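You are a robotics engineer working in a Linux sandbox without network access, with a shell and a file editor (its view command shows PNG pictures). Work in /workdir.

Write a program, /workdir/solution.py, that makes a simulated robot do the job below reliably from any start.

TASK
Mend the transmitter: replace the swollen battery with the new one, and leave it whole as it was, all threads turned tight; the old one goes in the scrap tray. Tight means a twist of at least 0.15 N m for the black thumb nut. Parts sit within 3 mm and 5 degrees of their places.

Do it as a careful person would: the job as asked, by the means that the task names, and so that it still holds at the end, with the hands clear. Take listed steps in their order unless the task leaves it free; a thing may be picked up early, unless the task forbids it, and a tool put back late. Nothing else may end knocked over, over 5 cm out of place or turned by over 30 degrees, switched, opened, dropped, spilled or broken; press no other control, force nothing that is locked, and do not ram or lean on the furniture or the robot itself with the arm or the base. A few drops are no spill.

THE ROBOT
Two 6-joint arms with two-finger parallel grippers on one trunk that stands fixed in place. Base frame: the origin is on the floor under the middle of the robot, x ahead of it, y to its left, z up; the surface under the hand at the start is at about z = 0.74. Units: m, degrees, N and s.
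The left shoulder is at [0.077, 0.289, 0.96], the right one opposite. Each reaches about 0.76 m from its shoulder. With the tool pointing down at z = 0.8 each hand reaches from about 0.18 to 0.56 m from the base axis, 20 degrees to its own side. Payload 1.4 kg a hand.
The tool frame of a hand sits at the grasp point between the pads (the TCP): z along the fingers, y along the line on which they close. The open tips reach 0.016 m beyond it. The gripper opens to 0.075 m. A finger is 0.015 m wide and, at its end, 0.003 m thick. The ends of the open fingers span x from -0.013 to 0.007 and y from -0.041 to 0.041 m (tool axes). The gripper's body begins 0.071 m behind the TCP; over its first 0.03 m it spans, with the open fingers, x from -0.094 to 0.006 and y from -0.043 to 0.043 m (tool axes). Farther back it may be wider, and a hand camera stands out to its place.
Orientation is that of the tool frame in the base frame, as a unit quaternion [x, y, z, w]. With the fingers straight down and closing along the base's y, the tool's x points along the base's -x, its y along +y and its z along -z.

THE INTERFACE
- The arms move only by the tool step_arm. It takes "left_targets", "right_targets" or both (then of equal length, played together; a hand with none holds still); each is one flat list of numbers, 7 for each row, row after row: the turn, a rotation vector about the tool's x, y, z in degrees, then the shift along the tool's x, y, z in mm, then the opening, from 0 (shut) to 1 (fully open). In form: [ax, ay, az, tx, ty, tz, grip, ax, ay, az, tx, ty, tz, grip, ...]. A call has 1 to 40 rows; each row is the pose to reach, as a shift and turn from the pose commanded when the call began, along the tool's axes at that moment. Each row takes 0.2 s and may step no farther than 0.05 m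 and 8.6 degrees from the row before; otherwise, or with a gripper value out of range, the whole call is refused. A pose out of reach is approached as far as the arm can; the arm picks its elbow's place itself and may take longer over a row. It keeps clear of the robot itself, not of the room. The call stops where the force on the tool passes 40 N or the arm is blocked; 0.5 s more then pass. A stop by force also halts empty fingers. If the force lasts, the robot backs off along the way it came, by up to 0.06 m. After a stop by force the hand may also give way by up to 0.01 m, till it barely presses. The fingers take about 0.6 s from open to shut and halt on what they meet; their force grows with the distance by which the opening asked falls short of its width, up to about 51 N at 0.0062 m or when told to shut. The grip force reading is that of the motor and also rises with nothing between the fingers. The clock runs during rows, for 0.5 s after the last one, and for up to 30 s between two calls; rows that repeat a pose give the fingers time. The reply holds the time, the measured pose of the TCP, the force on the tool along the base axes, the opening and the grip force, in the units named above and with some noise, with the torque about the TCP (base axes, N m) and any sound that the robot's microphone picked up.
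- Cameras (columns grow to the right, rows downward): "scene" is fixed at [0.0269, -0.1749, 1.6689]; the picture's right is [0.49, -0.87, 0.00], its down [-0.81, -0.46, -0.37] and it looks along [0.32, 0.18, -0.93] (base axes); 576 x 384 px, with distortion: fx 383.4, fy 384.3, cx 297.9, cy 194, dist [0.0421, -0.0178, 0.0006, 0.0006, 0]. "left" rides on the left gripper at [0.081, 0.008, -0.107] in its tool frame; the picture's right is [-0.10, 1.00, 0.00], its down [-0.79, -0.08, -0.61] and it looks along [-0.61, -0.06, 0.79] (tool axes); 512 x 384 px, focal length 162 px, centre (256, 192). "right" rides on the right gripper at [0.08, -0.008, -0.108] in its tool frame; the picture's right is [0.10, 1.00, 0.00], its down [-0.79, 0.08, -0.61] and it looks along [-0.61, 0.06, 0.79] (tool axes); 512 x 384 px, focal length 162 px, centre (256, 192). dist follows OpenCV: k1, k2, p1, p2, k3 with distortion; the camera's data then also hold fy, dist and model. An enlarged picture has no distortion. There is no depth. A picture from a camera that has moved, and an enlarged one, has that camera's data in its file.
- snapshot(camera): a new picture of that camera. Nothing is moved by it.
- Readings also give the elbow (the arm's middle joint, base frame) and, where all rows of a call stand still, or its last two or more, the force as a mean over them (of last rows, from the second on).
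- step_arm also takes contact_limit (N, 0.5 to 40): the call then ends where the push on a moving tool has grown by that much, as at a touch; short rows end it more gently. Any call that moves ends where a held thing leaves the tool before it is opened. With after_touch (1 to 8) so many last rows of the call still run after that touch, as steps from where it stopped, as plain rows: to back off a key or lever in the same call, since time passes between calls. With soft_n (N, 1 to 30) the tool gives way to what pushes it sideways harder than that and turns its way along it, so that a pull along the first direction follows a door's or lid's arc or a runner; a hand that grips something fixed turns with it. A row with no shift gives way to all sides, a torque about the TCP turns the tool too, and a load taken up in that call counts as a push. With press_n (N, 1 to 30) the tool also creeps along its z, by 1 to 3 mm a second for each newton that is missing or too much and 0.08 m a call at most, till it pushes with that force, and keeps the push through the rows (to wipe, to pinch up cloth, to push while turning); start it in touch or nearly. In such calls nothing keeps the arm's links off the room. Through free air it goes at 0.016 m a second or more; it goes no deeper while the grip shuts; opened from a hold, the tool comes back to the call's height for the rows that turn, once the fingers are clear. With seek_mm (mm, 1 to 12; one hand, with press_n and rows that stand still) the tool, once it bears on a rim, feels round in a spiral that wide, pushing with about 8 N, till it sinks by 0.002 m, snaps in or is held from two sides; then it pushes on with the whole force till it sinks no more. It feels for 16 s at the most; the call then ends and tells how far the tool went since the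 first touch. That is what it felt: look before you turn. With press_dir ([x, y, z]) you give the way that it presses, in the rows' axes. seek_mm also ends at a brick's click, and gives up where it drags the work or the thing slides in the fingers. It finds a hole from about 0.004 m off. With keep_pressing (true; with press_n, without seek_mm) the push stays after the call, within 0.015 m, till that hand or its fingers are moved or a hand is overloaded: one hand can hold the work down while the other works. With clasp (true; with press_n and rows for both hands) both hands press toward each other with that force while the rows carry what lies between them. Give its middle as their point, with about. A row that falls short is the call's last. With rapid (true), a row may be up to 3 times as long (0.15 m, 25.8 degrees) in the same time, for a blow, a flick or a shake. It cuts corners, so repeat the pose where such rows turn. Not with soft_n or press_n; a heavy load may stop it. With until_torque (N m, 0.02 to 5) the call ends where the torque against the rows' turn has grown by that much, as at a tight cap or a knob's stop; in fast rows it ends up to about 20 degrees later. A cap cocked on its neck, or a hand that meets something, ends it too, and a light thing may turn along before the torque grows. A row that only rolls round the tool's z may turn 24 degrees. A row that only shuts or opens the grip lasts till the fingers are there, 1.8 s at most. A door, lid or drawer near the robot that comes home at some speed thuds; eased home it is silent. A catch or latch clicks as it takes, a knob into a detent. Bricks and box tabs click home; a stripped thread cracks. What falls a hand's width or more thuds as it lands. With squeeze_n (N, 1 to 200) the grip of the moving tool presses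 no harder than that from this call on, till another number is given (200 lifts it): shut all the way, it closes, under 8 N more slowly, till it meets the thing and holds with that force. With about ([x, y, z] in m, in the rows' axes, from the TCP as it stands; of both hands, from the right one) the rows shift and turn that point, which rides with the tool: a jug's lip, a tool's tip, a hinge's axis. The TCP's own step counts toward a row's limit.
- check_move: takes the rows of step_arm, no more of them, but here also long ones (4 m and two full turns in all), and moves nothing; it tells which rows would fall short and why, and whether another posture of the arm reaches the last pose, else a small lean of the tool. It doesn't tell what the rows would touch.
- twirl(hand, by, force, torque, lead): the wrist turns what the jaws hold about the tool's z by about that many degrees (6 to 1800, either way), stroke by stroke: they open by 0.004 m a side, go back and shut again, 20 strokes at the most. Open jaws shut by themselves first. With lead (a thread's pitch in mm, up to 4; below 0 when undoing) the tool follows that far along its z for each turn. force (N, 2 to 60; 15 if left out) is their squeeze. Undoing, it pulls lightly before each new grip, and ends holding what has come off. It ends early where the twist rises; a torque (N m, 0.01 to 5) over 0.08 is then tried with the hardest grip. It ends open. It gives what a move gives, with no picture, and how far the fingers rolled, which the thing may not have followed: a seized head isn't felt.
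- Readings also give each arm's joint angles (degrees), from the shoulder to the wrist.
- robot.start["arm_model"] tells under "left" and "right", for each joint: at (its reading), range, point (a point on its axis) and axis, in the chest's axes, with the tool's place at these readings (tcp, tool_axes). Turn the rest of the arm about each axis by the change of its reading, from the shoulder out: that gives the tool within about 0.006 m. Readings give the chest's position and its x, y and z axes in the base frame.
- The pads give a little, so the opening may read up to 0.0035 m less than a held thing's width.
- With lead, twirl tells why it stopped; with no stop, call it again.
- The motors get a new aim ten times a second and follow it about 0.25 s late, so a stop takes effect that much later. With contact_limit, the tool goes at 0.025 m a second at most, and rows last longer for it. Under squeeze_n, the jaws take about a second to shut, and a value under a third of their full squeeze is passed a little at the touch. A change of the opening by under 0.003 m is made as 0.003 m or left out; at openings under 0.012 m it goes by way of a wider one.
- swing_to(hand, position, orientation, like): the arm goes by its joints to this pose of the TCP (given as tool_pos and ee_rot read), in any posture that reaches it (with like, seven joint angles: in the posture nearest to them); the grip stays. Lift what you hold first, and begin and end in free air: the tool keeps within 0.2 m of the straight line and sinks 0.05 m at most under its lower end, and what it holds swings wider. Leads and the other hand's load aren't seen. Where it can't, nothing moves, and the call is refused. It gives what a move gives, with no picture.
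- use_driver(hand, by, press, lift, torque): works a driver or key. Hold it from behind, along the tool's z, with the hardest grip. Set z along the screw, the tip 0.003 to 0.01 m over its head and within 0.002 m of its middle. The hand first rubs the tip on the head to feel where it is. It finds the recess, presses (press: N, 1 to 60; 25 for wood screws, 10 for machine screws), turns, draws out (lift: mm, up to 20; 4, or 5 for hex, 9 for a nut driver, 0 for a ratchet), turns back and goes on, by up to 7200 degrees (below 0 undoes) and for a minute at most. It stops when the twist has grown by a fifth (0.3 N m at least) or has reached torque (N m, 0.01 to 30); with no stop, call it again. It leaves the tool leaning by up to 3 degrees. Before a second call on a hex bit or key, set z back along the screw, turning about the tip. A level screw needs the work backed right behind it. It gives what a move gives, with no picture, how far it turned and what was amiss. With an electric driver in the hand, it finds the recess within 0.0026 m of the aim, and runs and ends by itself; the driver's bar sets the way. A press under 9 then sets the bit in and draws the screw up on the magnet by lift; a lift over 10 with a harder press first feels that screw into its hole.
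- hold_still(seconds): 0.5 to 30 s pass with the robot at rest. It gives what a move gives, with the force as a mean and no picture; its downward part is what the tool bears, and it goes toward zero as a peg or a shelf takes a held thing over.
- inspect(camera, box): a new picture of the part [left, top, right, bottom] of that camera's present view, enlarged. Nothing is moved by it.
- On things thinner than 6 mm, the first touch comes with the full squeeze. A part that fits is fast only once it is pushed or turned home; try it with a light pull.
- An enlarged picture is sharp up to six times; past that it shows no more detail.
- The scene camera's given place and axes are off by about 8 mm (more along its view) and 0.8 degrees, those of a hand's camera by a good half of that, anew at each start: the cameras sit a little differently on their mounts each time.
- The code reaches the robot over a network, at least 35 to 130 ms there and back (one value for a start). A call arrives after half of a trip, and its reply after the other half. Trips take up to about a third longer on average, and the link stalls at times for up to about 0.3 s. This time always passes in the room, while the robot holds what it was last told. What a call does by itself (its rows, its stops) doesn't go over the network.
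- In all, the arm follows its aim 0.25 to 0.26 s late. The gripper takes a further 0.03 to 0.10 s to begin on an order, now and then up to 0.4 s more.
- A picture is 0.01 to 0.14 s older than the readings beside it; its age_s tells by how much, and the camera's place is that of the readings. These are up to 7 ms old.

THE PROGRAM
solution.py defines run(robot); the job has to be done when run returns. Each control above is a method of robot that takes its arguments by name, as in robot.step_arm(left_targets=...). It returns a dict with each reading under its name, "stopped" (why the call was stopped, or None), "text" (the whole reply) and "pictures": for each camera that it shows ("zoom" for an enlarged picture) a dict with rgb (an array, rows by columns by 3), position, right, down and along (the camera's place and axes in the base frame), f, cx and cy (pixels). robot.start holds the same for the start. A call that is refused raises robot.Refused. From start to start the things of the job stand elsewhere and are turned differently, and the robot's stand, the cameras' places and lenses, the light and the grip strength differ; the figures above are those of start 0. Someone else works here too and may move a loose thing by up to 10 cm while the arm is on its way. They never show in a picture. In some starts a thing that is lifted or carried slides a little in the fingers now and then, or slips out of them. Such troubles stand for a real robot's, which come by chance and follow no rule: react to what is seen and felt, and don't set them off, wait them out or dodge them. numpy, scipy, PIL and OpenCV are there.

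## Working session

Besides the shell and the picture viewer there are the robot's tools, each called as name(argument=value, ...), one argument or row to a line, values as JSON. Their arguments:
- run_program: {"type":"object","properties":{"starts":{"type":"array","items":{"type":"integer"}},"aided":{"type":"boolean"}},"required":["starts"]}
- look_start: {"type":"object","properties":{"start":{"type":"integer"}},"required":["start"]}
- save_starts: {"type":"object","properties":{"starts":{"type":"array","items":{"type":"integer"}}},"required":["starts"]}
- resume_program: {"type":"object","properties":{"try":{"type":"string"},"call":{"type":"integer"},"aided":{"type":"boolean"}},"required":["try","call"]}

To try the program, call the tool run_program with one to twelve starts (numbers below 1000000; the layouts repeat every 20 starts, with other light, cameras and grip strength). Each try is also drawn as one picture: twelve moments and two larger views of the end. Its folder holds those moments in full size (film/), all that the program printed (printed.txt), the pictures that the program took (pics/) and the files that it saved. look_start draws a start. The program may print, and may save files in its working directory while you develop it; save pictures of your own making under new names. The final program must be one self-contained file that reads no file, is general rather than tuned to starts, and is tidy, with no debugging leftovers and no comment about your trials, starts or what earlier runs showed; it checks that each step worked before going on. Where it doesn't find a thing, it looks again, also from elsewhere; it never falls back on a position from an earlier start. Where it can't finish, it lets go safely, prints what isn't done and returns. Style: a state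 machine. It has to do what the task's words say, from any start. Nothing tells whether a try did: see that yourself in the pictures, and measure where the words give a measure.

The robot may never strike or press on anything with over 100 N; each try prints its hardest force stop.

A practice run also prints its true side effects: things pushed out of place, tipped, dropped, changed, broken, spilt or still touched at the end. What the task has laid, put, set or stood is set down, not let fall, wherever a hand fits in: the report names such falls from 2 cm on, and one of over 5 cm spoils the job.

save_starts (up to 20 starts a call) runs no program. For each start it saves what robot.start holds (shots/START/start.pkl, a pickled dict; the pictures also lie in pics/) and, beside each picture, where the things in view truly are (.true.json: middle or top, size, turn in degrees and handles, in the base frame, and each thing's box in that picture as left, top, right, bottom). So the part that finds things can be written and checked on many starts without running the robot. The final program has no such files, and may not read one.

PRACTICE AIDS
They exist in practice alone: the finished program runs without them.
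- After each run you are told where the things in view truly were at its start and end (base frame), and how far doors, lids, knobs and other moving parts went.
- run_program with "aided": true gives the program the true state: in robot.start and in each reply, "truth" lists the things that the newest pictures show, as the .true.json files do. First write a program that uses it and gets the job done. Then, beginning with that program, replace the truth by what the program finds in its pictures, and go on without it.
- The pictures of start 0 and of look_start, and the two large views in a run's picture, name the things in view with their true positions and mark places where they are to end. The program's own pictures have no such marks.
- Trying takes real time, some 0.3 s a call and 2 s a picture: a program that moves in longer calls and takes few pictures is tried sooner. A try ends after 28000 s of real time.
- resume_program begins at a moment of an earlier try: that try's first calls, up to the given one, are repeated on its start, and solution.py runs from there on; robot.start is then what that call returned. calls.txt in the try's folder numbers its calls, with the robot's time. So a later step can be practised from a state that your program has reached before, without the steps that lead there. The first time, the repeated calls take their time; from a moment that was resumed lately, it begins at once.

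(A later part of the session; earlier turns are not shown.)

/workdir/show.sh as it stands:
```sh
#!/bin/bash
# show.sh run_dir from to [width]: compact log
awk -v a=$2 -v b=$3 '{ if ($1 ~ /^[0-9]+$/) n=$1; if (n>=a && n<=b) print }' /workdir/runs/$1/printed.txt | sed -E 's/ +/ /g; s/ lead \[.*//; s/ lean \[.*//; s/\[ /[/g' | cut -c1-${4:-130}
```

View /workdir/m.png

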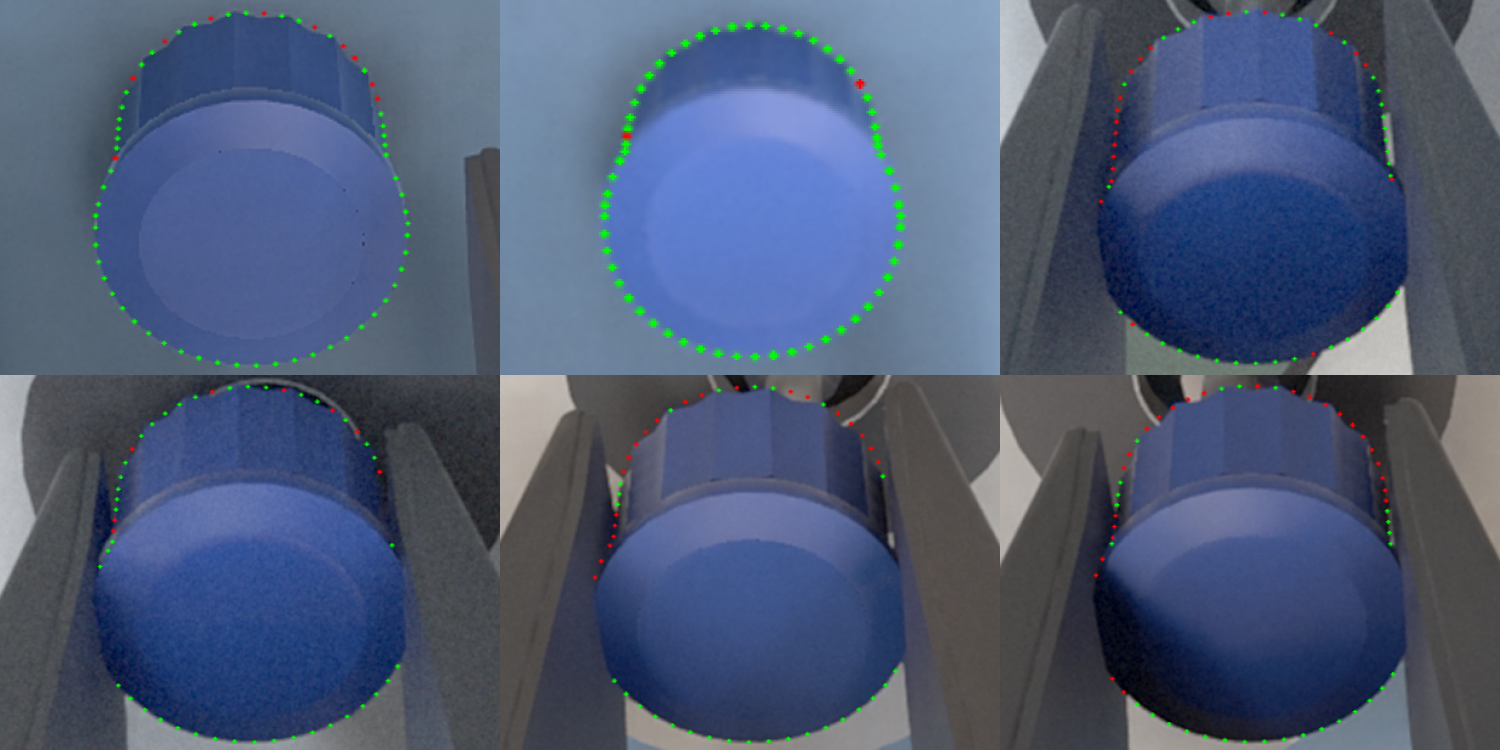

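```bash
cd /workdir && ./show.sh 024_start1 289 300 140 | grep -v truth; echo ....; ./show.sh 024_start1 446 462 140;  echo ....; ./show.sh 024_start13 332 368 150 | grep -v "fit " | cut -c1-170
```

```text
 289 fit swollen battery q=0.86 d [0.1 0.5 -0.2] [0.1 -0.1 0.2] at [314.6 -209.3 775.7 y-164.7 t0.5]
 290 fit scrap tray q=0.88 d [-34. -10.6 -4.3] [-3. 2.2 -3.1] at [330.1 -244.6 728.2 y88.5 t1.1]
 290 == carry t=417 cpu=13 swollen battery tray
carry: the swollen battery cannot be brought to the tray in this grasp
 290 == recover t=417 cpu=13 swollen battery tray
 291 . l t419 [310.1 -193.6 833.6 y105.1 t21.1] F [-1.4 3. -2. ] Mz -0.04 w35.5
 291 == carry t=419 cpu=13 swollen battery table
 292 . l t425 [528.7 205.4 791.0 y149.5 t22.8] F [-0.2 0.4 0.1] Mz 0.02 w35.5
 293 fit swollen battery q=0.84 d [0.1 -0.2 -0. ] [-0.2 -0.3 -0. ] at [538.2 199.5 773.0 y-120.2 t0.6]
 293 == set_down t=425 cpu=13 swollen battery table
 294 . l t426 [530.0 205.6 764.7 y149.7 t23.2] F [0.6 -0.5 1.3] Mz 0.01 w35.5
 295 . l t427 [529.3 205.6 760.3 y149.7 t23.1] F [0.4 -0.5 -0.1] Mz 0.0 w35.5
 296 . l t428 [531.9 205.2 759.8 y149.6 t23.7] F [-0.3 -0.8 0.6] Mz -0.07 w35.5
 296 ground 1.98
 296 == release t=428 cpu=13 swollen battery table
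 297 . l t429 [531.8 204.9 759.4 y149.6 t23.7] F [-2.1 -0.4 1.7] Mz -0.02 w51.7
 298 . l t430 [523.1 209.8 786.0 y149.3 t23.6] F [2.8 -0.3 -1. ] Mz 0.01 w51.7
 299 fit swollen battery q=0.92 d [-0.3 0.5 0. ] [1.3 -0.4 -0.4] at [542.4 199.4 742.0 y-120.2 t1.6]
 299 == plan t=430 cpu=13 swollen battery table
 299 plan swollen battery tray 23.39 left [-0.0 -15.5 21.1 y-90.0 t28.0] tray
 299 == approach t=430 cpu=13 swollen battery tray
 300 . l t433 [513.7 218.0 800.9 y149.3 t28.3] F [0.6 -0.8 1.1] Mz 0.02 w51.7
....
 447 . l t562 [329.3 283.3 810.8 y143.6 t19.6] F [3. 0.3 -1.6] Mz -0.01 w15.3
 448 . l t563 [328.3 283.4 807.7 y143.4 t19.8] F [-1.1 -0.4 -0.2] Mz -0.05 w15.3
 449 . l t564 [328.3 283.5 804.3 y143.4 t20.0] F [0.5 -0.9 -0.3] Mz -0.02 w15.3
 450 . l t565 [329.0 283.0 802.6 y143.4 t20.1] F [-0.5 0.4 2.2] Mz -0.04 w15.3
 451 . l t566 [329.0 282.7 802.2 y143.3 t20.3] F [-0.9 0.4 5.1] Mz -0.04 w15.3
 452 fit track q=0.00 d [-1.3 1.4 0. ] [-0. 0. -0.2] at [337.8 278.5 740.0 y-126.7 t0.0]
 452 sunk [0.7 -0.2 3.2 y-0.3 t0.3]
 truth white face plate [334. 278. 787.] yaw -126.0 tilt 1 rel [1.2 0.1 47. ]
 453 == release t=566 cpu=18 face plate seat
 454 . l t567 [328.7 282.8 802.1 y143.4 t20.3] F [-0.7 -0.5 0.3] Mz 0.01 w30.3
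 455 . l t568 [319.2 291.1 834.0 y143.5 t20.2] F [0. 1. -1.4] Mz 0.03 w30.3
 456 fit face plate q=0.98 d [0.5 1.2 2.7] [1.9 -0.3 -0.1] at [336.6 277.2 776.7 y-126.6 t1.9]
 456 review [0.5 1.2 2.7 y-0.1 t1.9]
 truth white face plate [334. 278. 786.] yaw -125.0 tilt 0 rel [1.2 0.1 46. ]
 457 fit face plate q=0.99 d [-0.2 1.3 -0.4] [1.6 -0.3 0.2] at [336.6 277.2 776.8 y-126.6 t1.9]
 457 == plan t=568 cpu=18 face plate seat
 457 plan face plate seat 12.00 left [-0.0 -8.0 24.5 y-90.0 t20.0] seat
 457 == approach t=568 cpu=18 face plate seat
 458 . l t570 [316.3 293.2 846.0 y143.4 t22.1] F [1.6 -0.1 -1.1] Mz 0.02 w30.3
 459 fit face plate q=1.00 d [-0.2 -0. 0. ] [-0.1 0. 0. ] at [336.6 277.4 776.8 y-126.6 t1.9]
 459 == pick t=570 cpu=18 face plate seat
 460 . l t572 [321.8 289.8 826.4 y143.4 t22.1] F [-2.4 0.2 0.4] Mz 0.01 w30.3
 461 fit face plate q=0.98 d [1.1 0. -0.9] [-0.1 -0.1 -0.1] at [336.0 276.5 776.0 y-126.7 t1.8]
 462 . l t573 [321.6 288.8 826.2 y143.4 t22.1] F [-1. 0.5 0.2] Mz -0.03 w30.3
....
 332 dipped [-0.1 -0.5 2.4 y0.1 t0.5] [-5.8 -5.7 -5.4 -5.5]
 truth new battery [328. 168. 756.] yaw -96.0 tilt 0 rel [-1.1 0.2 16. ]
 334 . l t439 [320.5 173.8 769.7 y176.5 t24.1] F [0.9 -0.1 -0.6] Mz 0.03 w35.3
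 335 . l t440 [320.9 173.9 769.3 y176.5 t24.3] F [-1.4 0.2 5.5] Mz 0.06 w35.3
 336 sunk [0.5 0.1 1.4 y-0.3 t0.3]
 truth new battery [328. 167. 755.] yaw -97.0 tilt 0 rel [-0.1 0.3 15. ]
 337 == press t=440 cpu=13 new battery seat
 338 ## step_arm ["left hand out of reach, approached as far as the arm can: row 2 (row 2: the arm would meet the robot's body; short by 0.013 m and 2
 338 . l t441 [320.3 175.9 769.4 y176.4 t24.3] F [-1.2 -0.9 12.9] Mz 0.04 w35.3
 339 . l t442 [320.6 174.5 769.7 y176.6 t24.3] F [-0.2 0.2 6.2] Mz 0.09 w35.3
 truth new battery [328. 167. 755.] yaw -97.0 tilt 1 rel [-0.1 0.3 15. ]
 341 ## step_arm ["left hand out of reach, approached as far as the arm can: row 1 (row 1: the arm would meet the robot's body; short by 0.005 m and 1
 341 . l t443 [320.2 175.7 769.2 y176.5 t24.3] F [-1.6 0.2 14. ] Mz 0.1 w35.3
 342 . l t444 [320.7 174.6 769.6 y176.5 t24.4] F [-0.5 -0.7 6.8] Mz 0.1 w35.3
 truth new battery [328. 168. 755.] yaw -97.0 tilt 1 rel [-1.1 0.2 15. ]
 344 ## step_arm ["left hand out of reach, approached as far as the arm can: row 1 (row 1: the arm would meet the robot's body; short by 0.017 m and 3
 344 . l t445 [320.1 175.8 769.6 y176.2 t24.3] F [0.2 -0.8 9. ] Mz 0.01 w35.3
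 345 . l t445 [320.5 174.2 769.8 y176.2 t24.4] F [-1.6 0.1 7.2] Mz 0.07 w35.3
 truth new battery [328. 168. 755.] yaw -97.0 tilt 1 rel [-1.1 0.2 15. ]
 346 == release t=445 cpu=13 new battery seat
 347 . l t447 [315.6 176.0 767.2 y176.0 t23.8] F [-0.9 -0.2 0.9] Mz 0.03 w52.3
 348 . l t448 [300.9 177.4 793.5 y176.0 t23.8] F [1.7 -0.8 0.4] Mz -0.02 w52.3
 350 review [0.1 0.1 1.5 y-0.1 t0.1]
 truth new battery [328. 167. 755.] yaw -96.0 tilt 0 rel [-0.1 0.3 15. ]
 350 == plan t=448 cpu=13 new battery seat
 350 == approach t=448 cpu=13 new battery seat
 351 . l t454 [323.4 182.6 820.9 y86.2 t10.7] F [0.1 -0.7 1.8] Mz 0.01 w0.0
 352 == push t=454 cpu=13 new battery seat
 353 . l t455 [320.2 177.5 787.2 y87.4 t10.8] F [-1.2 1.7 0.6] Mz -0.01 w0.0
 355 . l t456 [320.2 177.3 785.8 y87.9 t10.9] F [-0.5 0.9 0.4] Mz 0.02 w0.0
 356 . l t458 [323.7 177.7 787.6 y88.0 t10.9] F [1.6 -1.2 -0.2] Mz 0.0 w0.0
 357 . l t459 [321.6 178.5 788.0 y88.1 t10.5] F [-0.2 -0.5 -0.4] Mz 0.01 w0.0
 358 . l t460 [319.8 179.7 785.1 y88.1 t10.3] F [0.4 -0.1 1.9] Mz 0.0 w0.0
 359 . l t460 [317.5 181.2 781.9 y88.2 t10.1] F [0.3 -0.8 4.2] Mz 0.0 w0.0
 360 . l t461 [317.3 182.1 780.9 y88.2 t9.9] F [0.5 -0.5 5.6] Mz -0.02 w0.0
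 361 . l t462 [317.5 182.4 780.6 y88.2 t9.9] F [0.1 -0.3 8.3] Mz -0.03 w0.0
 361 == press t=462 cpu=13 new battery seat
 362 . l t463 [317.3 182.9 780.2 y88.0 t9.7] F [-1.3 -0.9 20.5] Mz -0.02 w0.0
 363 . l t464 [317.4 182.6 780.6 y88.0 t9.7] F [0.6 -1.1 5.6] Mz -0.04 w0.0
 truth new battery [328. 168. 755.] yaw -96.0 tilt 4 rel [-1.1 0.2 15. ]
 365 ## step_arm ['heard: snap']
 365 . l t465 [316.8 182.4 779.5 y87.8 t10.0] F [-1. -0.5 22.5] Mz -0.03 w0.0
 366 . l t466 [317.3 182.2 780.3 y87.5 t10.1] F [-0.1 -1.2 6.9] Mz 0.01 w0.0
 truth new battery [328. 168. 754.] yaw -96.0 tilt 0 rel [-1.1 0.2 14. ]
 367 == release t=466 cpu=13 new battery seat
 368 . l t467 [316.2 187.8 809.0 y86.9 t10.4] F [0.1 0. -0.1] Mz 0.01 w0.0
 368 == plan t=467 cpu=13 new battery seat
 368 plan screen board seat 12.76 left [-0.0 28.0 20.0 y-90.0 t0.0] seat
 368 == approach t=467 cpu=13 screen board seat
```

```bash
cd /workdir && ./show.sh 024_start6 360 372 150;  echo ....; ./show.sh 024_start18 456 666 120 | grep -v -E "fit |  \. l|^ [0-9]+ \. l" | head -120
```

```text
 360 . l t521 [394.3 -29.2 761.4 y-127.8 t0.2] F [-0.5 0.4 0.4] Mz 0.04 w51.5
 361 . l t522 [393.5 -28.3 760.4 y-127.6 t0.4] F [-0.6 2.2 -0.1] Mz -0.04 w51.5
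 362 . l t523 [393.6 -28.7 760.4 y-127.6 t0.3] F [1.1 0.2 1.6] Mz -0.04 w35.3
 362 == lift t=523 cpu=13 new battery seat
 363 . l t525 [393.2 -27.6 772.7 y-127.6 t1.1] F [0. -0.5 -1. ] Mz -0.04 w35.3
 364 fit new battery q=0.91 d [-0. 0.1 -0. ] [0.3 -0. 0.2] at [393.6 -26.6 752.3 y-37.4 t0.9]
 364 == carry t=525 cpu=14 new battery seat
 365 ## step_arm ['stopped in row 5 (left hand): the held thing left the tool; the commanded pose is now the measured one']
 365 . l t526 [396.9 -17.3 842.9 y-132.2 t1.1] F [1.6 -3.1 -0.6] Mz 0.0 w0.0
carry: the new battery has left the fingers
 365 == recover t=526 cpu=14 new battery seat
 366 . l t527 [396.6 -17.4 842.6 y-132.2 t1.2] F [0.3 0.3 -0.3] Mz 0.0 w11.9
 367 . l t528 [395.2 -17.5 843.3 y-132.3 t1.4] F [-1.8 1.4 0.2] Mz -0.01 w11.9
 368 . l t532 [430.1 151.3 870.6 y157.9 t0.3] F [3.3 -1.7 -0.4] Mz 0.06 w11.9
 369 fit transmitter q=1.00 d [-7.1 0.2 1.5] [-0. 1.3 0. ] at [409.9 166.6 741.5 y-110.3 t1.3]
 369 == plan t=532 cpu=14 new battery seat
 369 plan new battery seat 35.80 right [-0.0 -0.0 21.0 y-90.0 t0.0] table
 369 == approach t=532 cpu=14 new battery table
 370 . l t537 [268.8 397.8 961.7 y-154.3 t10.5] F [1.7 0.6 0.4] Mz -0.01 w11.9
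 371 . r t543 [394.8 -11.9 804.3 y-89.7 t0.8] F [0.5 0.2 1. ] Mz -0.01 w52.1
 372 fit new battery q=0.95 d [-4.4 -2.4 -0.7] [-0.1 1.7 -8.2] at [393.1 -18.7 739.3 y-8.2 t1.7]
 372 == pick t=543 cpu=14 new battery table
....
 456 review [-0.2 1.1 0.8 y0.0 t0.6]
 truth white face plate [352. 321. 786.] yaw -115.0 tilt 0 rel [-0.6 0.8 46. ]
 456 == plan t=544 cpu=15 face plate seat
 456 plan thumb nut seat 12.00 left [-0.0 -0.0 16.0 y-120.0 t0.0] seat
 456 == approach t=544 cpu=15 thumb nut seat
 458 == pick t=549 cpu=15 thumb nut seat
 468 == lift t=558 cpu=16 thumb nut seat
 470 == carry t=560 cpu=16 thumb nut seat
 473 == insert t=564 cpu=16 thumb nut seat
 476 align [-1.5 -1.3 20.9 y0.0 t0.1] miss [1.3 -5. ] h [7.9]
 479 align [-0.7 -1.2 16.1 y0.0 t0.3] miss [0.5 -2.8] h [3.1]
 481 align [-0.5 -0.3 15.9 y-0.0 t0.4] miss [0.5 -1.7] h [2.9]
 483 align [-0.3 0.4 15.8 y-0.0 t0.6] miss [0.7 -0.9] h [2.8]
 485 align [-0.4 0.6 15.8 y-0.0 t0.6] miss [0.7 -0.8] h [2.8]
 487 align [-1.4 2.0 15.9 y-0.0 t0.8] miss [-0.4 0.6] h [2.9]
 489 align [-1.0 1.5 15.9 y-0.0 t0.7] miss [-0. 0.1] h [2.9]
 truth black thumb nut [343. 395. 802.] yaw -54.0 tilt 1 rel [-63.8 -38.6 62. ]
 497 dipped [0.7 -0.7 11.7 y0.0 t1.1] [-1.3]
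 truth black thumb nut [340. 395. 798.] yaw -58.0 tilt 1 rel [-62.5 -41.3 58. ]
 502 align [1.6 -2.1 16.9 y0.0 t1.1] miss [3. -4.1] h [3.9]
 505 align [0.8 -1.8 17.5 y-0.0 t0.5] miss [2.5 -4. ] h [4.5]
 508 align [0.7 2.3 19.6 y-0.0 t0.4] miss [2.9 -0.8] h [6.6]
 510 align [-0.1 2.1 19.9 y0.0 t0.4] miss [2.3 -1.2] h [6.9]
 512 align [-1.6 3.9 20.2 y0.0 t0.8] miss [0.9 0.4] h [7.2]
 514 align [-2.9 2.5 20.7 y0.0 t1.0] miss [-0.2 -1.1] h [7.7]
 516 align [-2.8 2.5 20.5 y0.0 t1.0] miss [-0.2 -1.1] h [7.5]
 518 align [-2.3 2.9 20.4 y0.0 t0.8] miss [0.2 -0.6] h [7.4]
 520 align [-2.3 3.0 20.4 y0.0 t0.8] miss [0.3 -0.6] h [7.4]
 522 align [-2.3 3.0 20.4 y0.0 t0.8] miss [0.3 -0.6] h [7.4]
 524 align [-2.3 3.0 20.5 y0.0 t0.8] miss [0.2 -0.5] h [7.5]
 526 align [-3.5 4.7 20.5 y0.0 t1.2] miss [-1. 1.2] h [7.5]
 528 align [-3.3 4.4 20.5 y0.0 t1.2] miss [-0.8 0.9] h [7.5]
 530 align [-1.6 2.1 20.5 y0.0 t0.6] miss [0.9 -1.5] h [7.5]
 truth black thumb nut [344. 395. 807.] yaw -59.0 tilt 1 rel [-64.2 -37.7 67. ]
 539 dipped [1.4 -2.2 14.6 y-0.0 t1.1] [1.6]
 truth black thumb nut [339. 394. 801.] yaw -59.0 tilt 1 rel [-61.2 -41.8 61. ]
 544 align [1.7 -2.8 19.5 y-0.0 t0.9] miss [4. -5.6] h [6.5]
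 547 align [2.2 1.3 19.0 y-0.0 t0.4] miss [4.3 -1.2] h [6.]
 550 align [1.7 0.3 17.2 y-0.0 t0.1] miss [3.1 -1.3] h [4.2]
 552 align [1.0 0.5 17.3 y0.0 t0.1] miss [2.5 -1.2] h [4.3]
 554 align [-0.4 1.4 17.5 y0.0 t0.5] miss [1.1 -0.3] h [4.5]
 556 align [-0.9 1.6 17.6 y0.0 t0.6] miss [0.7 -0.2] h [4.6]
 558 align [-1.2 2.0 17.6 y0.0 t0.7] miss [0.4 0.2] h [4.6]
 truth black thumb nut [344. 395. 804.] yaw -60.0 tilt 1 rel [-64.2 -37.7 64. ]
 567 dipped [0.7 -0.8 11.4 y-0.0 t0.9] [-1.6]
 truth black thumb nut [340. 394. 798.] yaw -60.0 tilt 1 rel [-61.6 -40.9 58. ]
 573 sunk [1.2 -0.2 3.8 y0.0 t0.4]
 truth black thumb nut [341. 394. 791.] yaw -60.0 tilt 0 rel [-62.1 -40. 51. ]
 574 == release t=616 cpu=18 thumb nut seat
 578 review [0.3 -0.4 4.9 y-0.0 t0.0]
 truth black thumb nut [341. 394. 791.] yaw -60.0 tilt 0 rel [-62.1 -40. 51. ]
 578 == plan t=619 cpu=18 thumb nut seat
 578 plan thumb nut seat 12.00 left [-0.0 -0.0 16.0 y-120.0 t0.0] seat
 578 == approach t=619 cpu=18 thumb nut seat
 581 == screw t=623 cpu=19 thumb nut seat
 590 screwed 1910.21 0.08
 truth black thumb nut [340. 394. 790.] yaw 66.0 tilt 0 rel [-63. -39.8 50. ]
 592 == screw t=638 cpu=19 thumb nut seat
 594 stray 0.23 0.23
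 596 screwed 1698.09 0.10
 truth black thumb nut [340. 394. 790.] yaw -161.0 tilt 0 rel [-63. -39.8 50. ]
 598 == screw t=647 cpu=19 thumb nut seat
 600 stray 0.59 0.36
 602 screwed 1486.37 0.11
 truth black thumb nut [340. 394. 789.] yaw -27.0 tilt 0 rel [-63. -39.8 49. ]
 604 == tighten t=657 cpu=19 thumb nut seat
 606 stray 0.71 0.53
 608 twist 0.08
 609 twist 0.06
 610 twist 0.00
 611 twist 0.06
 612 twist 0.06
 613 twist 0.02
 614 twist 0.02
 615 twist 0.05
 616 twist 0.08
 617 twist 0.08
 618 twist 0.12
 619 twist 0.10
 620 == screw t=675 cpu=19 thumb nut seat
 622 stray 0.05 0.39
 624 screwed 1274.35 0.06
 truth black thumb nut [340. 394. 789.] yaw -6.0 tilt 0 rel [-62.1 -39.4 49. ]
 626 == screw t=684 cpu=20 thumb nut seat
 628 stray 0.78 1.59
 630 screwed 1062.06 0.01
 truth black thumb nut [340. 394. 788.] yaw 126.0 tilt 0 rel [-60.7 -40.5 48. ]
 632 == screw t=694 cpu=20 thumb nut seat
 634 stray 0.32 1.55
 636 screwed 849.85 0.09
 truth black thumb nut [340. 395. 788.] yaw -102.0 tilt 0 rel [-61.6 -40.9 48. ]
 638 == screw t=705 cpu=20 thumb nut seat
 640 stray 0.53 1.23
 642 screwed 637.46 0.04
 truth black thumb nut [340. 395. 787.] yaw 26.0 tilt 0 rel [-63. -39.8 47. ]
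 644 == screw t=715 cpu=20 thumb nut seat
 646 stray 1.25 1.55
 648 screwed 425.37 0.09
 truth black thumb nut [340. 395. 787.] yaw 155.0 tilt 0 rel [-61.6 -40.9 47. ]
 650 == screw t=725 cpu=20 thumb nut seat
 652 stray 0.76 0.81
 654 screwed 214.13 0.20
 truth black thumb nut [340. 395. 786.] yaw -70.0 tilt 0 rel [-61.6 -40.9 46. ]
 656 == tighten t=736 cpu=20 thumb nut seat
 658 stray 1.37 1.53
 660 twist 0.13
 661 twist 0.17
 662 twist 0.27
 666 nut height [1.5 -0.0 1.1 y-0.0 t0.2]
 truth black thumb nut [340. 395. 786.] yaw -94.0 tilt 0 rel [-61.6 -40.9 46. ]
 666 == plan t=746 cpu=20 thumb nut seat
 666 plan thumb nut seat 13.04 left [-0.0 -0.0 16.0 y-150.0 t0.0] seat
 666 == approach t=746 cpu=20 thumb nut seat
```

```bash
cd /workdir && awk '{ if ($1 ~ /^[0-9]+$/) n=$1; if ((n>=489 && n<=497) || (n>=529 && n<=540) || (n>=558 && n<=573)) print }' runs/024_start18/printed.txt | grep -E " \. l|dipped|sunk" | sed -E 's/ +/ /g; s/\[ /[/g' | cut -c1-170; echo; for s in 1 18 19 0 13 14 6; do echo "start $s"; awk '/== insert/{name=$5" "$6; n=0} /align \[/{n++; last=$0} /dipped/{sub(/.*miss/,"",last); sub(/ h .*/,"",last); d=$0; sub(/.*dipped/,"",d); print "   ", name, n, "miss" last, "->", d; n=0}' runs/024_start$s/printed.txt | sed -E 's/ +/ /g; s/\[ /[/g' | cut -c1-150 | head -22; done | head -110
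```

```text
 491 . l t573 [343.5 396.2 810.7 y96.4 t0.7] F [-0.8 -0.7 0.5] Mz -0.01 w21.0 lead [0.07 0.53 0.08 -0.1 0.02 -0.02]
 492 . l t574 [341.4 395.5 808.3 y96.4 t0.9] F [-2.6 -0.3 0.1] Mz 0.0 w21.0 lead [0.04 0.31 0.22 -0.48 -0.01 -0.04]
 493 . l t575 [341.6 395.2 808.3 y96.4 t0.9] F [-0.4 0.3 -0.6] Mz 0.04 w21.0 lead [0.03 0.71 0.06 -0.04 0.03 -0.04]
 494 . l t576 [340.5 394.9 806.5 y96.3 t1.1] F [-1.7 -0.2 0.7] Mz -0.06 w20.7 lead [-0.01 0.74 0.06 -0.11 0.02 0.01]
 495 . l t576 [340.4 395.1 806.4 y96.4 t1.2] F [-0.6 -1.1 2.5] Mz -0.01 w20.7 lead [-0.07 1.07 0.13 -0.15 0.01 0.01]
 497 dipped [0.7 -0.7 11.7 y0.0 t1.1] [-1.3]
 529 . l t593 [343.9 396.3 815.7 y95.9 t0.6] F [-1.4 0. -1.7] Mz -0.01 w20.7 lead [-0.04 -0.07 0.12 -0.34 0.02 0.07]
 531 . l t594 [344.4 396.3 815.5 y95.7 t0.6] F [-0.3 0.4 0.3] Mz 0.03 w20.7 lead [-0.01 -0.11 0.14 -0.57 0. -0.47]
 533 . l t595 [344.1 395.9 815.5 y95.7 t0.6] F [0.2 -0.5 0.7] Mz 0.02 w20.7 lead [0.06 0.55 0.15 -0.27 -0.02 -0.06]
 534 . l t596 [343.1 395.9 814.9 y95.7 t0.5] F [-0.5 0.6 -0.1] Mz 0.02 w20.7 lead [-0.03 0.81 0.12 -0.29 -0.04 -0.02]
 535 . l t596 [342.5 395.8 813.5 y95.7 t0.5] F [-0.3 0.7 0.6] Mz 0.02 w20.7 lead [-0.03 0.92 0.11 -0.09 0.01 -0.02]
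 536 . l t597 [340.9 394.9 811.6 y95.6 t0.7] F [-0.9 0.3 0.9] Mz 0.01 w20.7 lead [0.08 0.98 0.01 -0.18 0.03 -0.03]
 537 . l t598 [339.3 395.0 809.6 y95.6 t1.1] F [0.7 0.2 0.6] Mz 0.01 w20.7 lead [-0.08 1.01 0.03 -0.12 -0.02 0.01]
 539 dipped [1.4 -2.2 14.6 y-0.0 t1.1] [1.6]
 560 . l t608 [344.0 395.9 812.5 y94.4 t0.6] F [-0.1 -0.4 0.9] Mz 0.04 w20.7 lead [0.12 0.66 0.04 -0.11 -0.01 -0.12]
 561 . l t609 [342.8 395.0 810.0 y94.3 t0.4] F [-1.6 -1.1 1.1] Mz -0.03 w20.7 lead [0.12 0.5 0.09 -0.15 0. -0.09]
 562 . l t610 [342.8 394.9 809.7 y94.3 t0.4] F [-0.2 0.7 0.9] Mz 0.0 w20.7 lead [0.01 0.82 0.04 -0.05 -0.01 -0.06]
 563 . l t611 [341.7 394.6 807.9 y94.3 t0.6] F [0. 0.6 0.2] Mz -0.01 w20.7 lead [-0.01 0.83 0.04 -0.11 0.03 -0.05]
 564 . l t612 [340.8 394.4 806.5 y94.3 t0.9] F [0. 0.2 1.6] Mz 0.01 w20.7 lead [-0. 0.9 0.07 -0.14 -0.01 -0.07]
 565 . l t612 [340.9 394.3 806.3 y94.3 t0.9] F [0.6 0.7 1.6] Mz -0.01 w20.7 lead [-0. 1.23 0.07 -0.07 0.02 -0.06]
 567 dipped [0.7 -0.8 11.4 y-0.0 t0.9] [-1.6]
 569 . l t614 [341.4 394.3 803.2 y94.4 t0.6] F [-1.1 -0.5 1.2] Mz 0.0 w20.7 lead [0.25 0.58 0.82 -1.08 -0.51 -0.51]
 570 . l t614 [341.0 394.9 800.3 y94.5 t0.6] F [-0.8 0.8 1.9] Mz 0.02 w20.7 lead [0.17 0.62 0.79 -1.1 -0.59 -0.47]
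 571 . l t615 [340.8 395.0 798.8 y94.5 t0.4] F [-0.9 -0.1 4.1] Mz -0.02 w20.7 lead [0.17 1. 0.69 -1.24 -0.64 -0.48]
 572 . l t616 [340.9 395.1 798.8 y94.5 t0.4] F [0.5 0.2 5.9] Mz -0.05 w20.7 lead [0.15 1.45 0.92 -1.91 -0.64 -0.47]
 573 sunk [1.2 -0.2 3.8 y0.0 t0.4]

start 1
 cpu=14 new 7 miss [-0.2 0.3 -0.2 0.2 0. 0.2 0. 0.4] -> [0.7 -0.4 4.2 y0.1 t0.4] [-3.8 -4. -3.8 -3.6]
 cpu=16 screen 3 miss [0.3 -0.3 -0.1 0. ] -> [0.4 -0.6 3.9 y0.0 t0.6] [-3.6 -4.6]
 cpu=17 face 7 miss [-0.3 0.6 0.1 -0.1] -> [0.6 -1.3 13.4 y-0.2 t1.2] [-4.6 -3.2]
 cpu=18 face 5 miss [0.4 0.4 0.4 0.2] -> [0.2 -0.8 12.9 y-0.1 t1.0] [-4.5 -4.3]
 cpu=20 thumb 5 miss [0.1 -0.3] -> [0.7 -0.6 8.7 y0.0 t2.3] [-4.3]
 cpu=23 thumb 10 miss [-0.2 0.4] -> [-0.9 1.3 13.2 y-0.0 t1.7] [0.2]
 cpu=23 thumb 4 miss [-0.4 -0.1] -> [0.5 -1.1 8.8 y0.0 t2.2] [-4.2]
 cpu=27 stick 4 miss [0.2 -0.2] -> [-1.8 1.6 11.0 y-0.0 t0.5] [2.]
 cpu=27 stick 11 miss [-0.4 -0.2] -> [-2.6 1.3 11.1 y-0.0 t1.0] [2.1]
 cpu=27 stick 1 miss [-0.1 -0. ] -> [-2.0 1.7 11.1 y-0.0 t1.5] [2.1]
 cpu=27 stick 14 miss [-0.6 0.2] -> [0.8 -0.5 5.7 y-0.0 t1.0] [-3.3]
 cpu=31 stick 9 miss [-0.2 -0.3] -> [2.3 3.0 11.0 y0.0 t5.3] [2.]
 cpu=31 stick 4 miss [0.2 0.1] -> [0.7 2.3 10.9 y0.0 t1.4] [1.9]
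 cpu=31 stick 10 miss [0.1 -0.1] -> [0.3 -0.7 3.8 y0.0 t1.7] [-5.2]
start 18
 cpu=11 new 14 miss [-0.2 0.5 -0.2 0.6 -0.2 0.8 -0.2 0.7] -> [0.3 -0.5 4.0 y0.0 t0.5] [-3.9 -4.1 -4.1 -3.9]
 cpu=13 screen 4 miss [-0.4 0.1 -0.2 0.2] -> [-0.0 -0.5 3.5 y-0.1 t0.4] [-4.4 -4.6]
 cpu=14 face 10 miss [-0.3 -0.4 -0.2 -0.4] -> [0.7 -0.9 12.9 y-0.1 t1.1] [-5.1 -3.8]
 cpu=16 thumb 7 miss [-0. 0.1] -> [0.7 -0.7 11.7 y0.0 t1.1] [-1.3]
 cpu=16 thumb 14 miss [0.9 -1.5] -> [1.4 -2.2 14.6 y-0.0 t1.1] [1.6]
 cpu=16 thumb 7 miss [0.4 0.2] -> [0.7 -0.8 11.4 y-0.0 t0.9] [-1.6]
 cpu=21 thumb 14 miss [-0.1 -0. ] -> [-0.1 -1.7 13.3 y-0.0 t1.4] [0.3]
 cpu=21 thumb 8 miss [-0.2 0.4] -> [0.0 -1.4 12.9 y-0.0 t1.2] [-0.1]
 cpu=21 thumb 6 miss [-0.1 0.3] -> [0.3 -1.1 8.1 y-0.0 t1.9] [-4.9]
 cpu=25 stick 5 miss [-0.2 -0.1] -> [0.6 -0.9 3.6 y-0.0 t1.3] [-5.4]
 cpu=27 stick 5 miss [0.4 0.3] -> [0.0 2.0 11.3 y0.0 t0.7] [2.3]
 cpu=27 stick 4 miss [-0.3 0.3] -> [-0.8 1.9 11.5 y0.0 t1.3] [2.5]
 cpu=27 stick 1 miss [-0.2 0.3] -> [0.1 -1.1 4.7 y0.1 t3.6] [-4.3]
start 19
 cpu=14 new 4 miss [-0.3 -0.4 -0.4 -0.5 -0.4 -0.6 -0.4 -0.5] -> [-0.2 -0.5 4.2 y0.1 t0.4] [-4. -3.8 -3.7 -3.8]
 cpu=16 screen 7 miss [-0.2 -0.6 -0.1 -0.3] -> [-0.4 -0.5 1.8 y0.0 t0.2] [-6. -6.3]
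 cpu=17 face 7 miss [-0.1 0.1 -0.1 0.3] -> [-0.7 -0.3 11.1 y0.1 t0.8] [-5.9 -7.1]
 cpu=18 thumb 8 miss [-0.4 -0.2] -> [-0.3 0.7 12.5 y0.0 t0.8] [-0.5]
 cpu=18 thumb 8 miss [0.4 -0.1] -> [0.1 0.2 9.6 y0.0 t2.1] [-3.4]
 cpu=24 thumb 4 miss [0.4 0.1] -> [-0.1 0.4 9.5 y-0.0 t1.4] [-3.5]
 cpu=28 stick 7 miss [-0.1 -0.3] -> [-0.1 0.2 9.5 y0.0 t0.4] [0.5]
 cpu=28 stick 7 miss [0.2 0.1] -> [-0.4 0.3 9.8 y-0.0 t0.4] [0.8]
 cpu=28 stick 14 miss [-0.1 0.3] -> [0.3 1.7 12.6 y0.0 t0.7] [3.6]
 cpu=28 stick 5 miss [-0.4 0.3] -> [0.8 2.7 12.6 y0.0 t0.9] [3.6]
 cpu=28 stick 6 miss [-0.4 0. ] -> [-0.3 2.0 12.5 y-0.0 t0.3] [3.5]
 cpu=28 stick 12 miss [-0.1 0.5] -> [1.7 2.7 12.5 y0.0 t0.6] [3.5]
 cpu=28 stick 4 miss [0. 0.2] -> [0.4 2.8 12.5 y-0.0 t0.4] [3.5]
 cpu=28 stick 4 miss [-0.1 0.1] -> [0.7 -0.7 3.7 y-0.0 t1.8] [-5.3]
 cpu=35 stick 8 miss [0.4 -0. ] -> [7.1 6.0 11.5 y0.0 t1.5] [2.5]
 cpu=35 stick 6 miss [0.2 0. ] -> [1.9 1.6 11.5 y0.0 t2.2] [2.5]
 cpu=35 stick 11 miss [0.4 -0.2] -> [4.3 2.9 11.4 y-0.0 t2.6] [2.4]
 cpu=35 stick 4 miss [0.1 -0.3] -> [5.9 5.0 11.4 y0.0 t1.6] [2.4]
 cpu=35 stick 7 miss [0.4 -0. ] -> [2.3 1.8 11.6 y0.0 t1.8] [2.6]
 cpu=35 stick 7 miss [-0.4 -0.2] -> [1.5 -0.1 11.8 y0.0 t2.8] [2.8]
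 cpu=35 stick 5 miss [-0.3 0.1] -> [1.6 2.4 11.8 y-0.0 t2.2] [2.8]
 cpu=35 stick 14 miss [-0.6 -0.9] -> [1.5 -0.6 12.1 y0.0 t2.9] [3.1]
start 0
 cpu=12 new 6 miss [-0.1 0.7 -0.1 0.6 0.1 0.6 0.1 0.7] -> [0.2 -0.4 2.5 y0.1 t0.4] [-5.6 -5.7 -5.4 -5.3]
 cpu=13 screen 9 miss [-0.5 -0.4 -0.1 -0.3] -> [-0.4 -0.3 2.6 y-0.1 t0.3] [-5.5 -5.1]
 cpu=15 face 11 miss [-0.6 0.3 -0.2 0.4] -> [-0.4 -0.4 12.9 y-0.0 t0.7] [-4.4 -5.8]
 cpu=16 thumb 14 miss [-0.3 -0.5] -> [-0.4 -0.3 9.0 y0.0 t1.1] [-4.]
start 13
 cpu=12 new 8 miss [-0.6 -0.4 -0.6 -0.5 -0.6 -0.6 -0.5 -0.5] -> [-0.1 -0.5 2.4 y0.1 t0.5] [-5.8 -5.7 -5.4 -5.5]
 cpu=14 screen 5 miss [-0.5 -0.4 0. -0.1] -> [-0.1 -0.5 3.0 y-0.3 t0.4] [-4.9 -5.1]
 cpu=15 face 10 miss [0.1 -0.1 0.1 -0.4] -> [1.0 -1.0 11.8 y-0.2 t1.5] [-5. -5.4]
 cpu=17 thumb 9 miss [-0.1 -0.2] -> [0.1 -0.2 8.9 y-0.0 t1.0] [-4.1]
start 14
 cpu=13 new 7 miss [0.3 0.1 0.2 0.1 0.3 0.1 0.3 0.1] -> [0.3 -0.2 4.4 y-0.1 t0.4] [-3.6 -3.8 -3.6 -3.4]
 cpu=14 screen 5 miss [-0.1 0.5 -0.1 0.6] -> [-1.2 1.5 7.7 y-0.0 t0.4] [-0.7 0. ]
 cpu=14 screen 14 miss [-0.1 1.1 -0. 1. ] -> [0.4 0.3 2.7 y-0.0 t0.5] [-5.8 -4.9]
 cpu=17 face 5 miss [-0.5 0.2 -0.3 -0. ] -> [1.5 0.0 10.2 y-0.2 t1.1] [-8.8 -6.5]
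 cpu=18 thumb 9 miss [0.5 0.1] -> [1.0 0.1 6.2 y-0.0 t1.5] [-6.8]
 cpu=23 thumb 14 miss [-21.4 16.4] -> [-25.4 -12.6 8.8 y0.0 t1.7] [-4.2]
start 6
 cpu=15 new 7 miss [0. 0.5 0. 0.6 -0. 0.6 -0. 0.6] -> [-0.4 -0.5 3.4 y-0.1 t0.4] [-4.8 -4.8 -4.5 -4.5]
 cpu=17 screen 10 miss [0.3 -0.1 0.1 -0.1] -> [-0.3 -0.5 3.0 y0.1 t0.4] [-4.6 -5.4]
 cpu=19 face 6 miss [0.4 0.5 0.3 0.1] -> [-0.4 -0.6 12.4 y0.2 t1.2] [-5.3 -4.4]
 cpu=20 thumb 5 miss [-0.1 -0.4] -> [0.2 -0.7 7.9 y-0.0 t1.0] [-5.1]
 cpu=23 thumb 14 miss [15.3 27.2] -> [-18.6 23.9 8.5 y-0.0 t1.6] [-4.5]
 cpu=25 thumb 14 miss [40.1 1.2] -> [19.4 34.4 7.1 y-0.0 t1.7] [-5.9]
 cpu=27 thumb 14 miss [-23.3 -13.6] -> [-4.4 -30.4 9.3 y-0.0 t1.1] [-3.7]
```

```bash
cd /workdir && for s in 1 18 19; do echo start $s; awk '/== insert.*knob/{on=1} /== (press|release)/{on=0} on && /align \[/{last=$0} on && /dipped|sunk/{print; want=1; next} on && /truth/{ if (want && $0 !~ / 790\.\]/) {print; } next } on{ if ($0 !~ /truth/) want=0 }' runs/024_start$s/printed.txt | sed -E 's/ +/ /g; s/\[ /[/g; s/truth blue stick knob//' | paste -sd' ' | sed -E 's/ ([0-9]+ (dipped|sunk))/\n\1/g' | cut -c1-150| head -20; done; ./show.sh 024_start1 973 1030 140 | grep -E "fit stick|==|dipped"
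```

```text
start 1

864 dipped [-1.8 1.6 11.0 y-0.0 t0.5] [2.]   [380. 320. 801.] yaw -152.0 tilt 2 rel [-59.7 17.6 61. ] 
898 dipped [-2.6 1.3 11.1 y-0.0 t1.0] [2.1]   [381. 321. 801.] yaw -151.0 tilt 2 rel [-61.1 17.8 61. ] 
914 dipped [-2.0 1.7 11.1 y-0.0 t1.5] [2.1]   [381. 320. 801.] yaw -152.0 tilt 2 rel [-60.3 18.4 61. ] 
956 dipped [0.8 -0.5 5.7 y-0.0 t1.0] [-3.3]   [377. 319. 795.] yaw -150.0 tilt 1 rel [-57.1 15.8 55. ] 
961 sunk [0.8 -0.4 1.5 y0.0 t0.6]   [377. 319. 791.] yaw -150.0 tilt 1 rel [-57.1 15.8 51. ]
1027 dipped [2.3 3.0 11.0 y0.0 t5.3] [2.]   [311. 222. 801.] yaw -126.0 tilt 6 rel [60.1 19.4 61. ]
1048 dipped [0.7 2.3 10.9 y0.0 t1.4] [1.9]   [311. 224. 801.] yaw -126.0 tilt 2 rel [58.5 18.2 61. ]
1082 dipped [0.3 -0.7 3.8 y0.0 t1.7] [-5.2]   [309. 226. 794.] yaw -125.0 tilt 2 rel [58.1 15.4 54. ]
1087 sunk [-0.1 -0.4 1.1 y-0.0 t0.2]   [309. 226. 791.] yaw -125.0 tilt 1 rel [58.1 15.4 51. ]
start 18

909 dipped [0.6 -0.9 3.6 y-0.0 t1.3] [-5.4]   [387. 368. 793.] yaw -113.0 tilt 1 rel [-58.3 15.8 53. ] 
914 sunk [0.4 -0.9 1.7 y0.0 t0.7]   [387. 368. 791.] yaw -112.0 tilt 1 rel [-58.3 15.8 51. ] 
957 dipped [0.0 2.0 11.3 y0.0 t0.7] [2.3]   [341. 262. 801.] yaw -82.0 tilt 1 rel [57.2 18.9 61. ] 
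977 dipped [-0.8 1.9 11.5 y0.0 t1.3] [2.5]   [342. 263. 801.] yaw -81.0 tilt 1 rel [55.9 19.4 61. ] 
992 dipped [0.1 -1.1 4.7 y0.1 t3.6] [-4.3]   [339. 263. 794.] yaw -80.0 tilt 3 rel [57.1 16.7 54. ] 
997 sunk [-0.2 -1.0 1.8 y-0.0 t1.7]   [339. 263. 791.] yaw -79.0 tilt 1 rel [57.1 16.7 51. ]
start 19

970 dipped [-0.1 0.2 9.5 y0.0 t0.4] [0.5]   [405. 211. 799.] yaw -102.0 tilt 1 rel [-58.5 15.1 59. ] 
997 dipped [-0.4 0.3 9.8 y-0.0 t0.4] [0.8]   [405. 211. 800.] yaw -102.0 tilt 0 rel [-58.5 15.1 60. ]
1037 dipped [0.3 1.7 12.6 y0.0 t0.7] [3.6]   [408. 212. 801.] yaw -99.0 tilt 2 rel [-58.8 18.2 61. ]
1059 dipped [0.8 2.7 12.6 y0.0 t0.9] [3.6]   [409. 212. 801.] yaw -99.0 tilt 2 rel [-58.6 19.2 61. ]
1085 dipped [-0.3 2.0 12.5 y-0.0 t0.3] [3.5]   [408. 212. 801.] yaw -96.0 tilt 1 rel [-58.8 18.2 61. ]
1123 dipped [1.7 2.7 12.5 y0.0 t0.6] [3.5]   [409. 211. 801.] yaw -94.0 tilt 2 rel [-57.6 19. 61. ]
1143 dipped [0.4 2.8 12.5 y-0.0 t0.4] [3.5]   [409. 212. 801.] yaw -95.0 tilt 1 rel [-58.6 19.2 61. ]
1165 dipped [0.7 -0.7 3.7 y-0.0 t1.8] [-5.3]   [406. 211. 792.] yaw -95.0 tilt 2 rel [-58.3 16.1 52. ]
1171 sunk [0.9 -0.7 2.8 y0.0 t1.2]   [406. 211. 791.] yaw -95.0 tilt 2 rel [-58.3 16.1 51. ]
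1238 dipped [7.1 6.0 11.5 y0.0 t1.5] [2.5]   [439. 92. 801.] yaw -83.0 tilt 2 rel [65.1 21.5 61. ]
1270 dipped [1.9 1.6 11.5 y0.0 t2.2] [2.5]   [433. 96. 801.] yaw -84.0 tilt 2 rel [59.8 16.5 61. ]
1314 dipped [4.3 2.9 11.4 y-0.0 t2.6] [2.4]   [435. 94. 801.] yaw -85.0 tilt 3 rel [62.2 18. 61. ]
1343 dipped [5.9 5.0 11.4 y0.0 t1.6] [2.4]   [437. 92. 801.] yaw -86.0 tilt 2 rel [64.6 19.5 61. ]
1377 dipped [2.3 1.8 11.6 y0.0 t1.8] [2.6]   [433. 95. 801.] yaw -87.0 tilt 2 rel [60.8 16.3 61. ]
1411 dipped [1.5 -0.1 11.8 y0.0 t2.8] [2.8]   [431. 95. 801.] yaw -89.0 tilt 3 rel [60.3 14.3 61. ]
1440 dipped [1.6 2.4 11.8 y-0.0 t2.2] [2.8]   [434. 96. 801.] yaw -90.0 tilt 2 rel [60. 17.5 61. ]
1491 dipped [1.5 -0.6 12.1 y0.0 t2.9] [3.1]   [431. 95. 801.] yaw -93.0 tilt 3 rel [60.3 14.3 61. ]
1516 dipped [1.8 0.0 12.0 y0.0 t1.6] [3.]   [431. 95. 801.] yaw -94.0 tilt 2 rel [60.3 14.3 61. ]
1543 dipped [-0.6 1.0 4.3 y0.0 t1.6] [-4.7]   [432. 97. 793.] yaw -95.0 tilt 2 rel [58.6 15.8 53. ]
 973 == plan t=1058 cpu=31 stick knob seat
 973 == approach t=1058 cpu=31 stick knob seat
 975 fit stick knob q=0.99 d [4.1 0.3 -0.5] [0.1 -0.1 -0. ] at [517.1 337.3 741.4 y-120.0 t0.4]
 975 == pick t=1062 cpu=31 stick knob seat
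 977 fit stick knob q=0.94 d [2.4 1.5 -0.7] [-0. -0. 0.] at [517.2 334.5 740.8 y-120.0 t0.4]
 985 fit stick knob q=0.73 d [-1.1 -0.4 0. ] [0.1 0. 0. ] at [517.9 335.7 740.6 y-120.0 t0.4]
 985 == lift t=1071 cpu=31 stick knob seat
 987 fit stick knob q=0.82 d [0.1 -0.1 0.1] [-0. 0. 0.] at [519.2 336.0 759.3 y-119.9 t0.7]
 987 == carry t=1073 cpu=31 stick knob seat
 989 fit stick knob q=0.89 d [0.1 -0. 0. ] [-0. -0. 0.] at [306.8 225.6 824.4 y-127.6 t0.4]
 990 == insert t=1076 cpu=31 stick knob seat
 992 fit stick knob q=0.75 d [-0. 0.1 0. ] [-0. -0. -0.] at [308.9 221.5 797.9 y-127.4 t0.6]
1026 fit stick knob q=0.75 d [-0. 0. 0.1] [-0. 0. -0.] at [308.8 219.0 792.2 y-126.0 t5.3]
1027 dipped [2.3 3.0 11.0 y0.0 t5.3] [2.]
```

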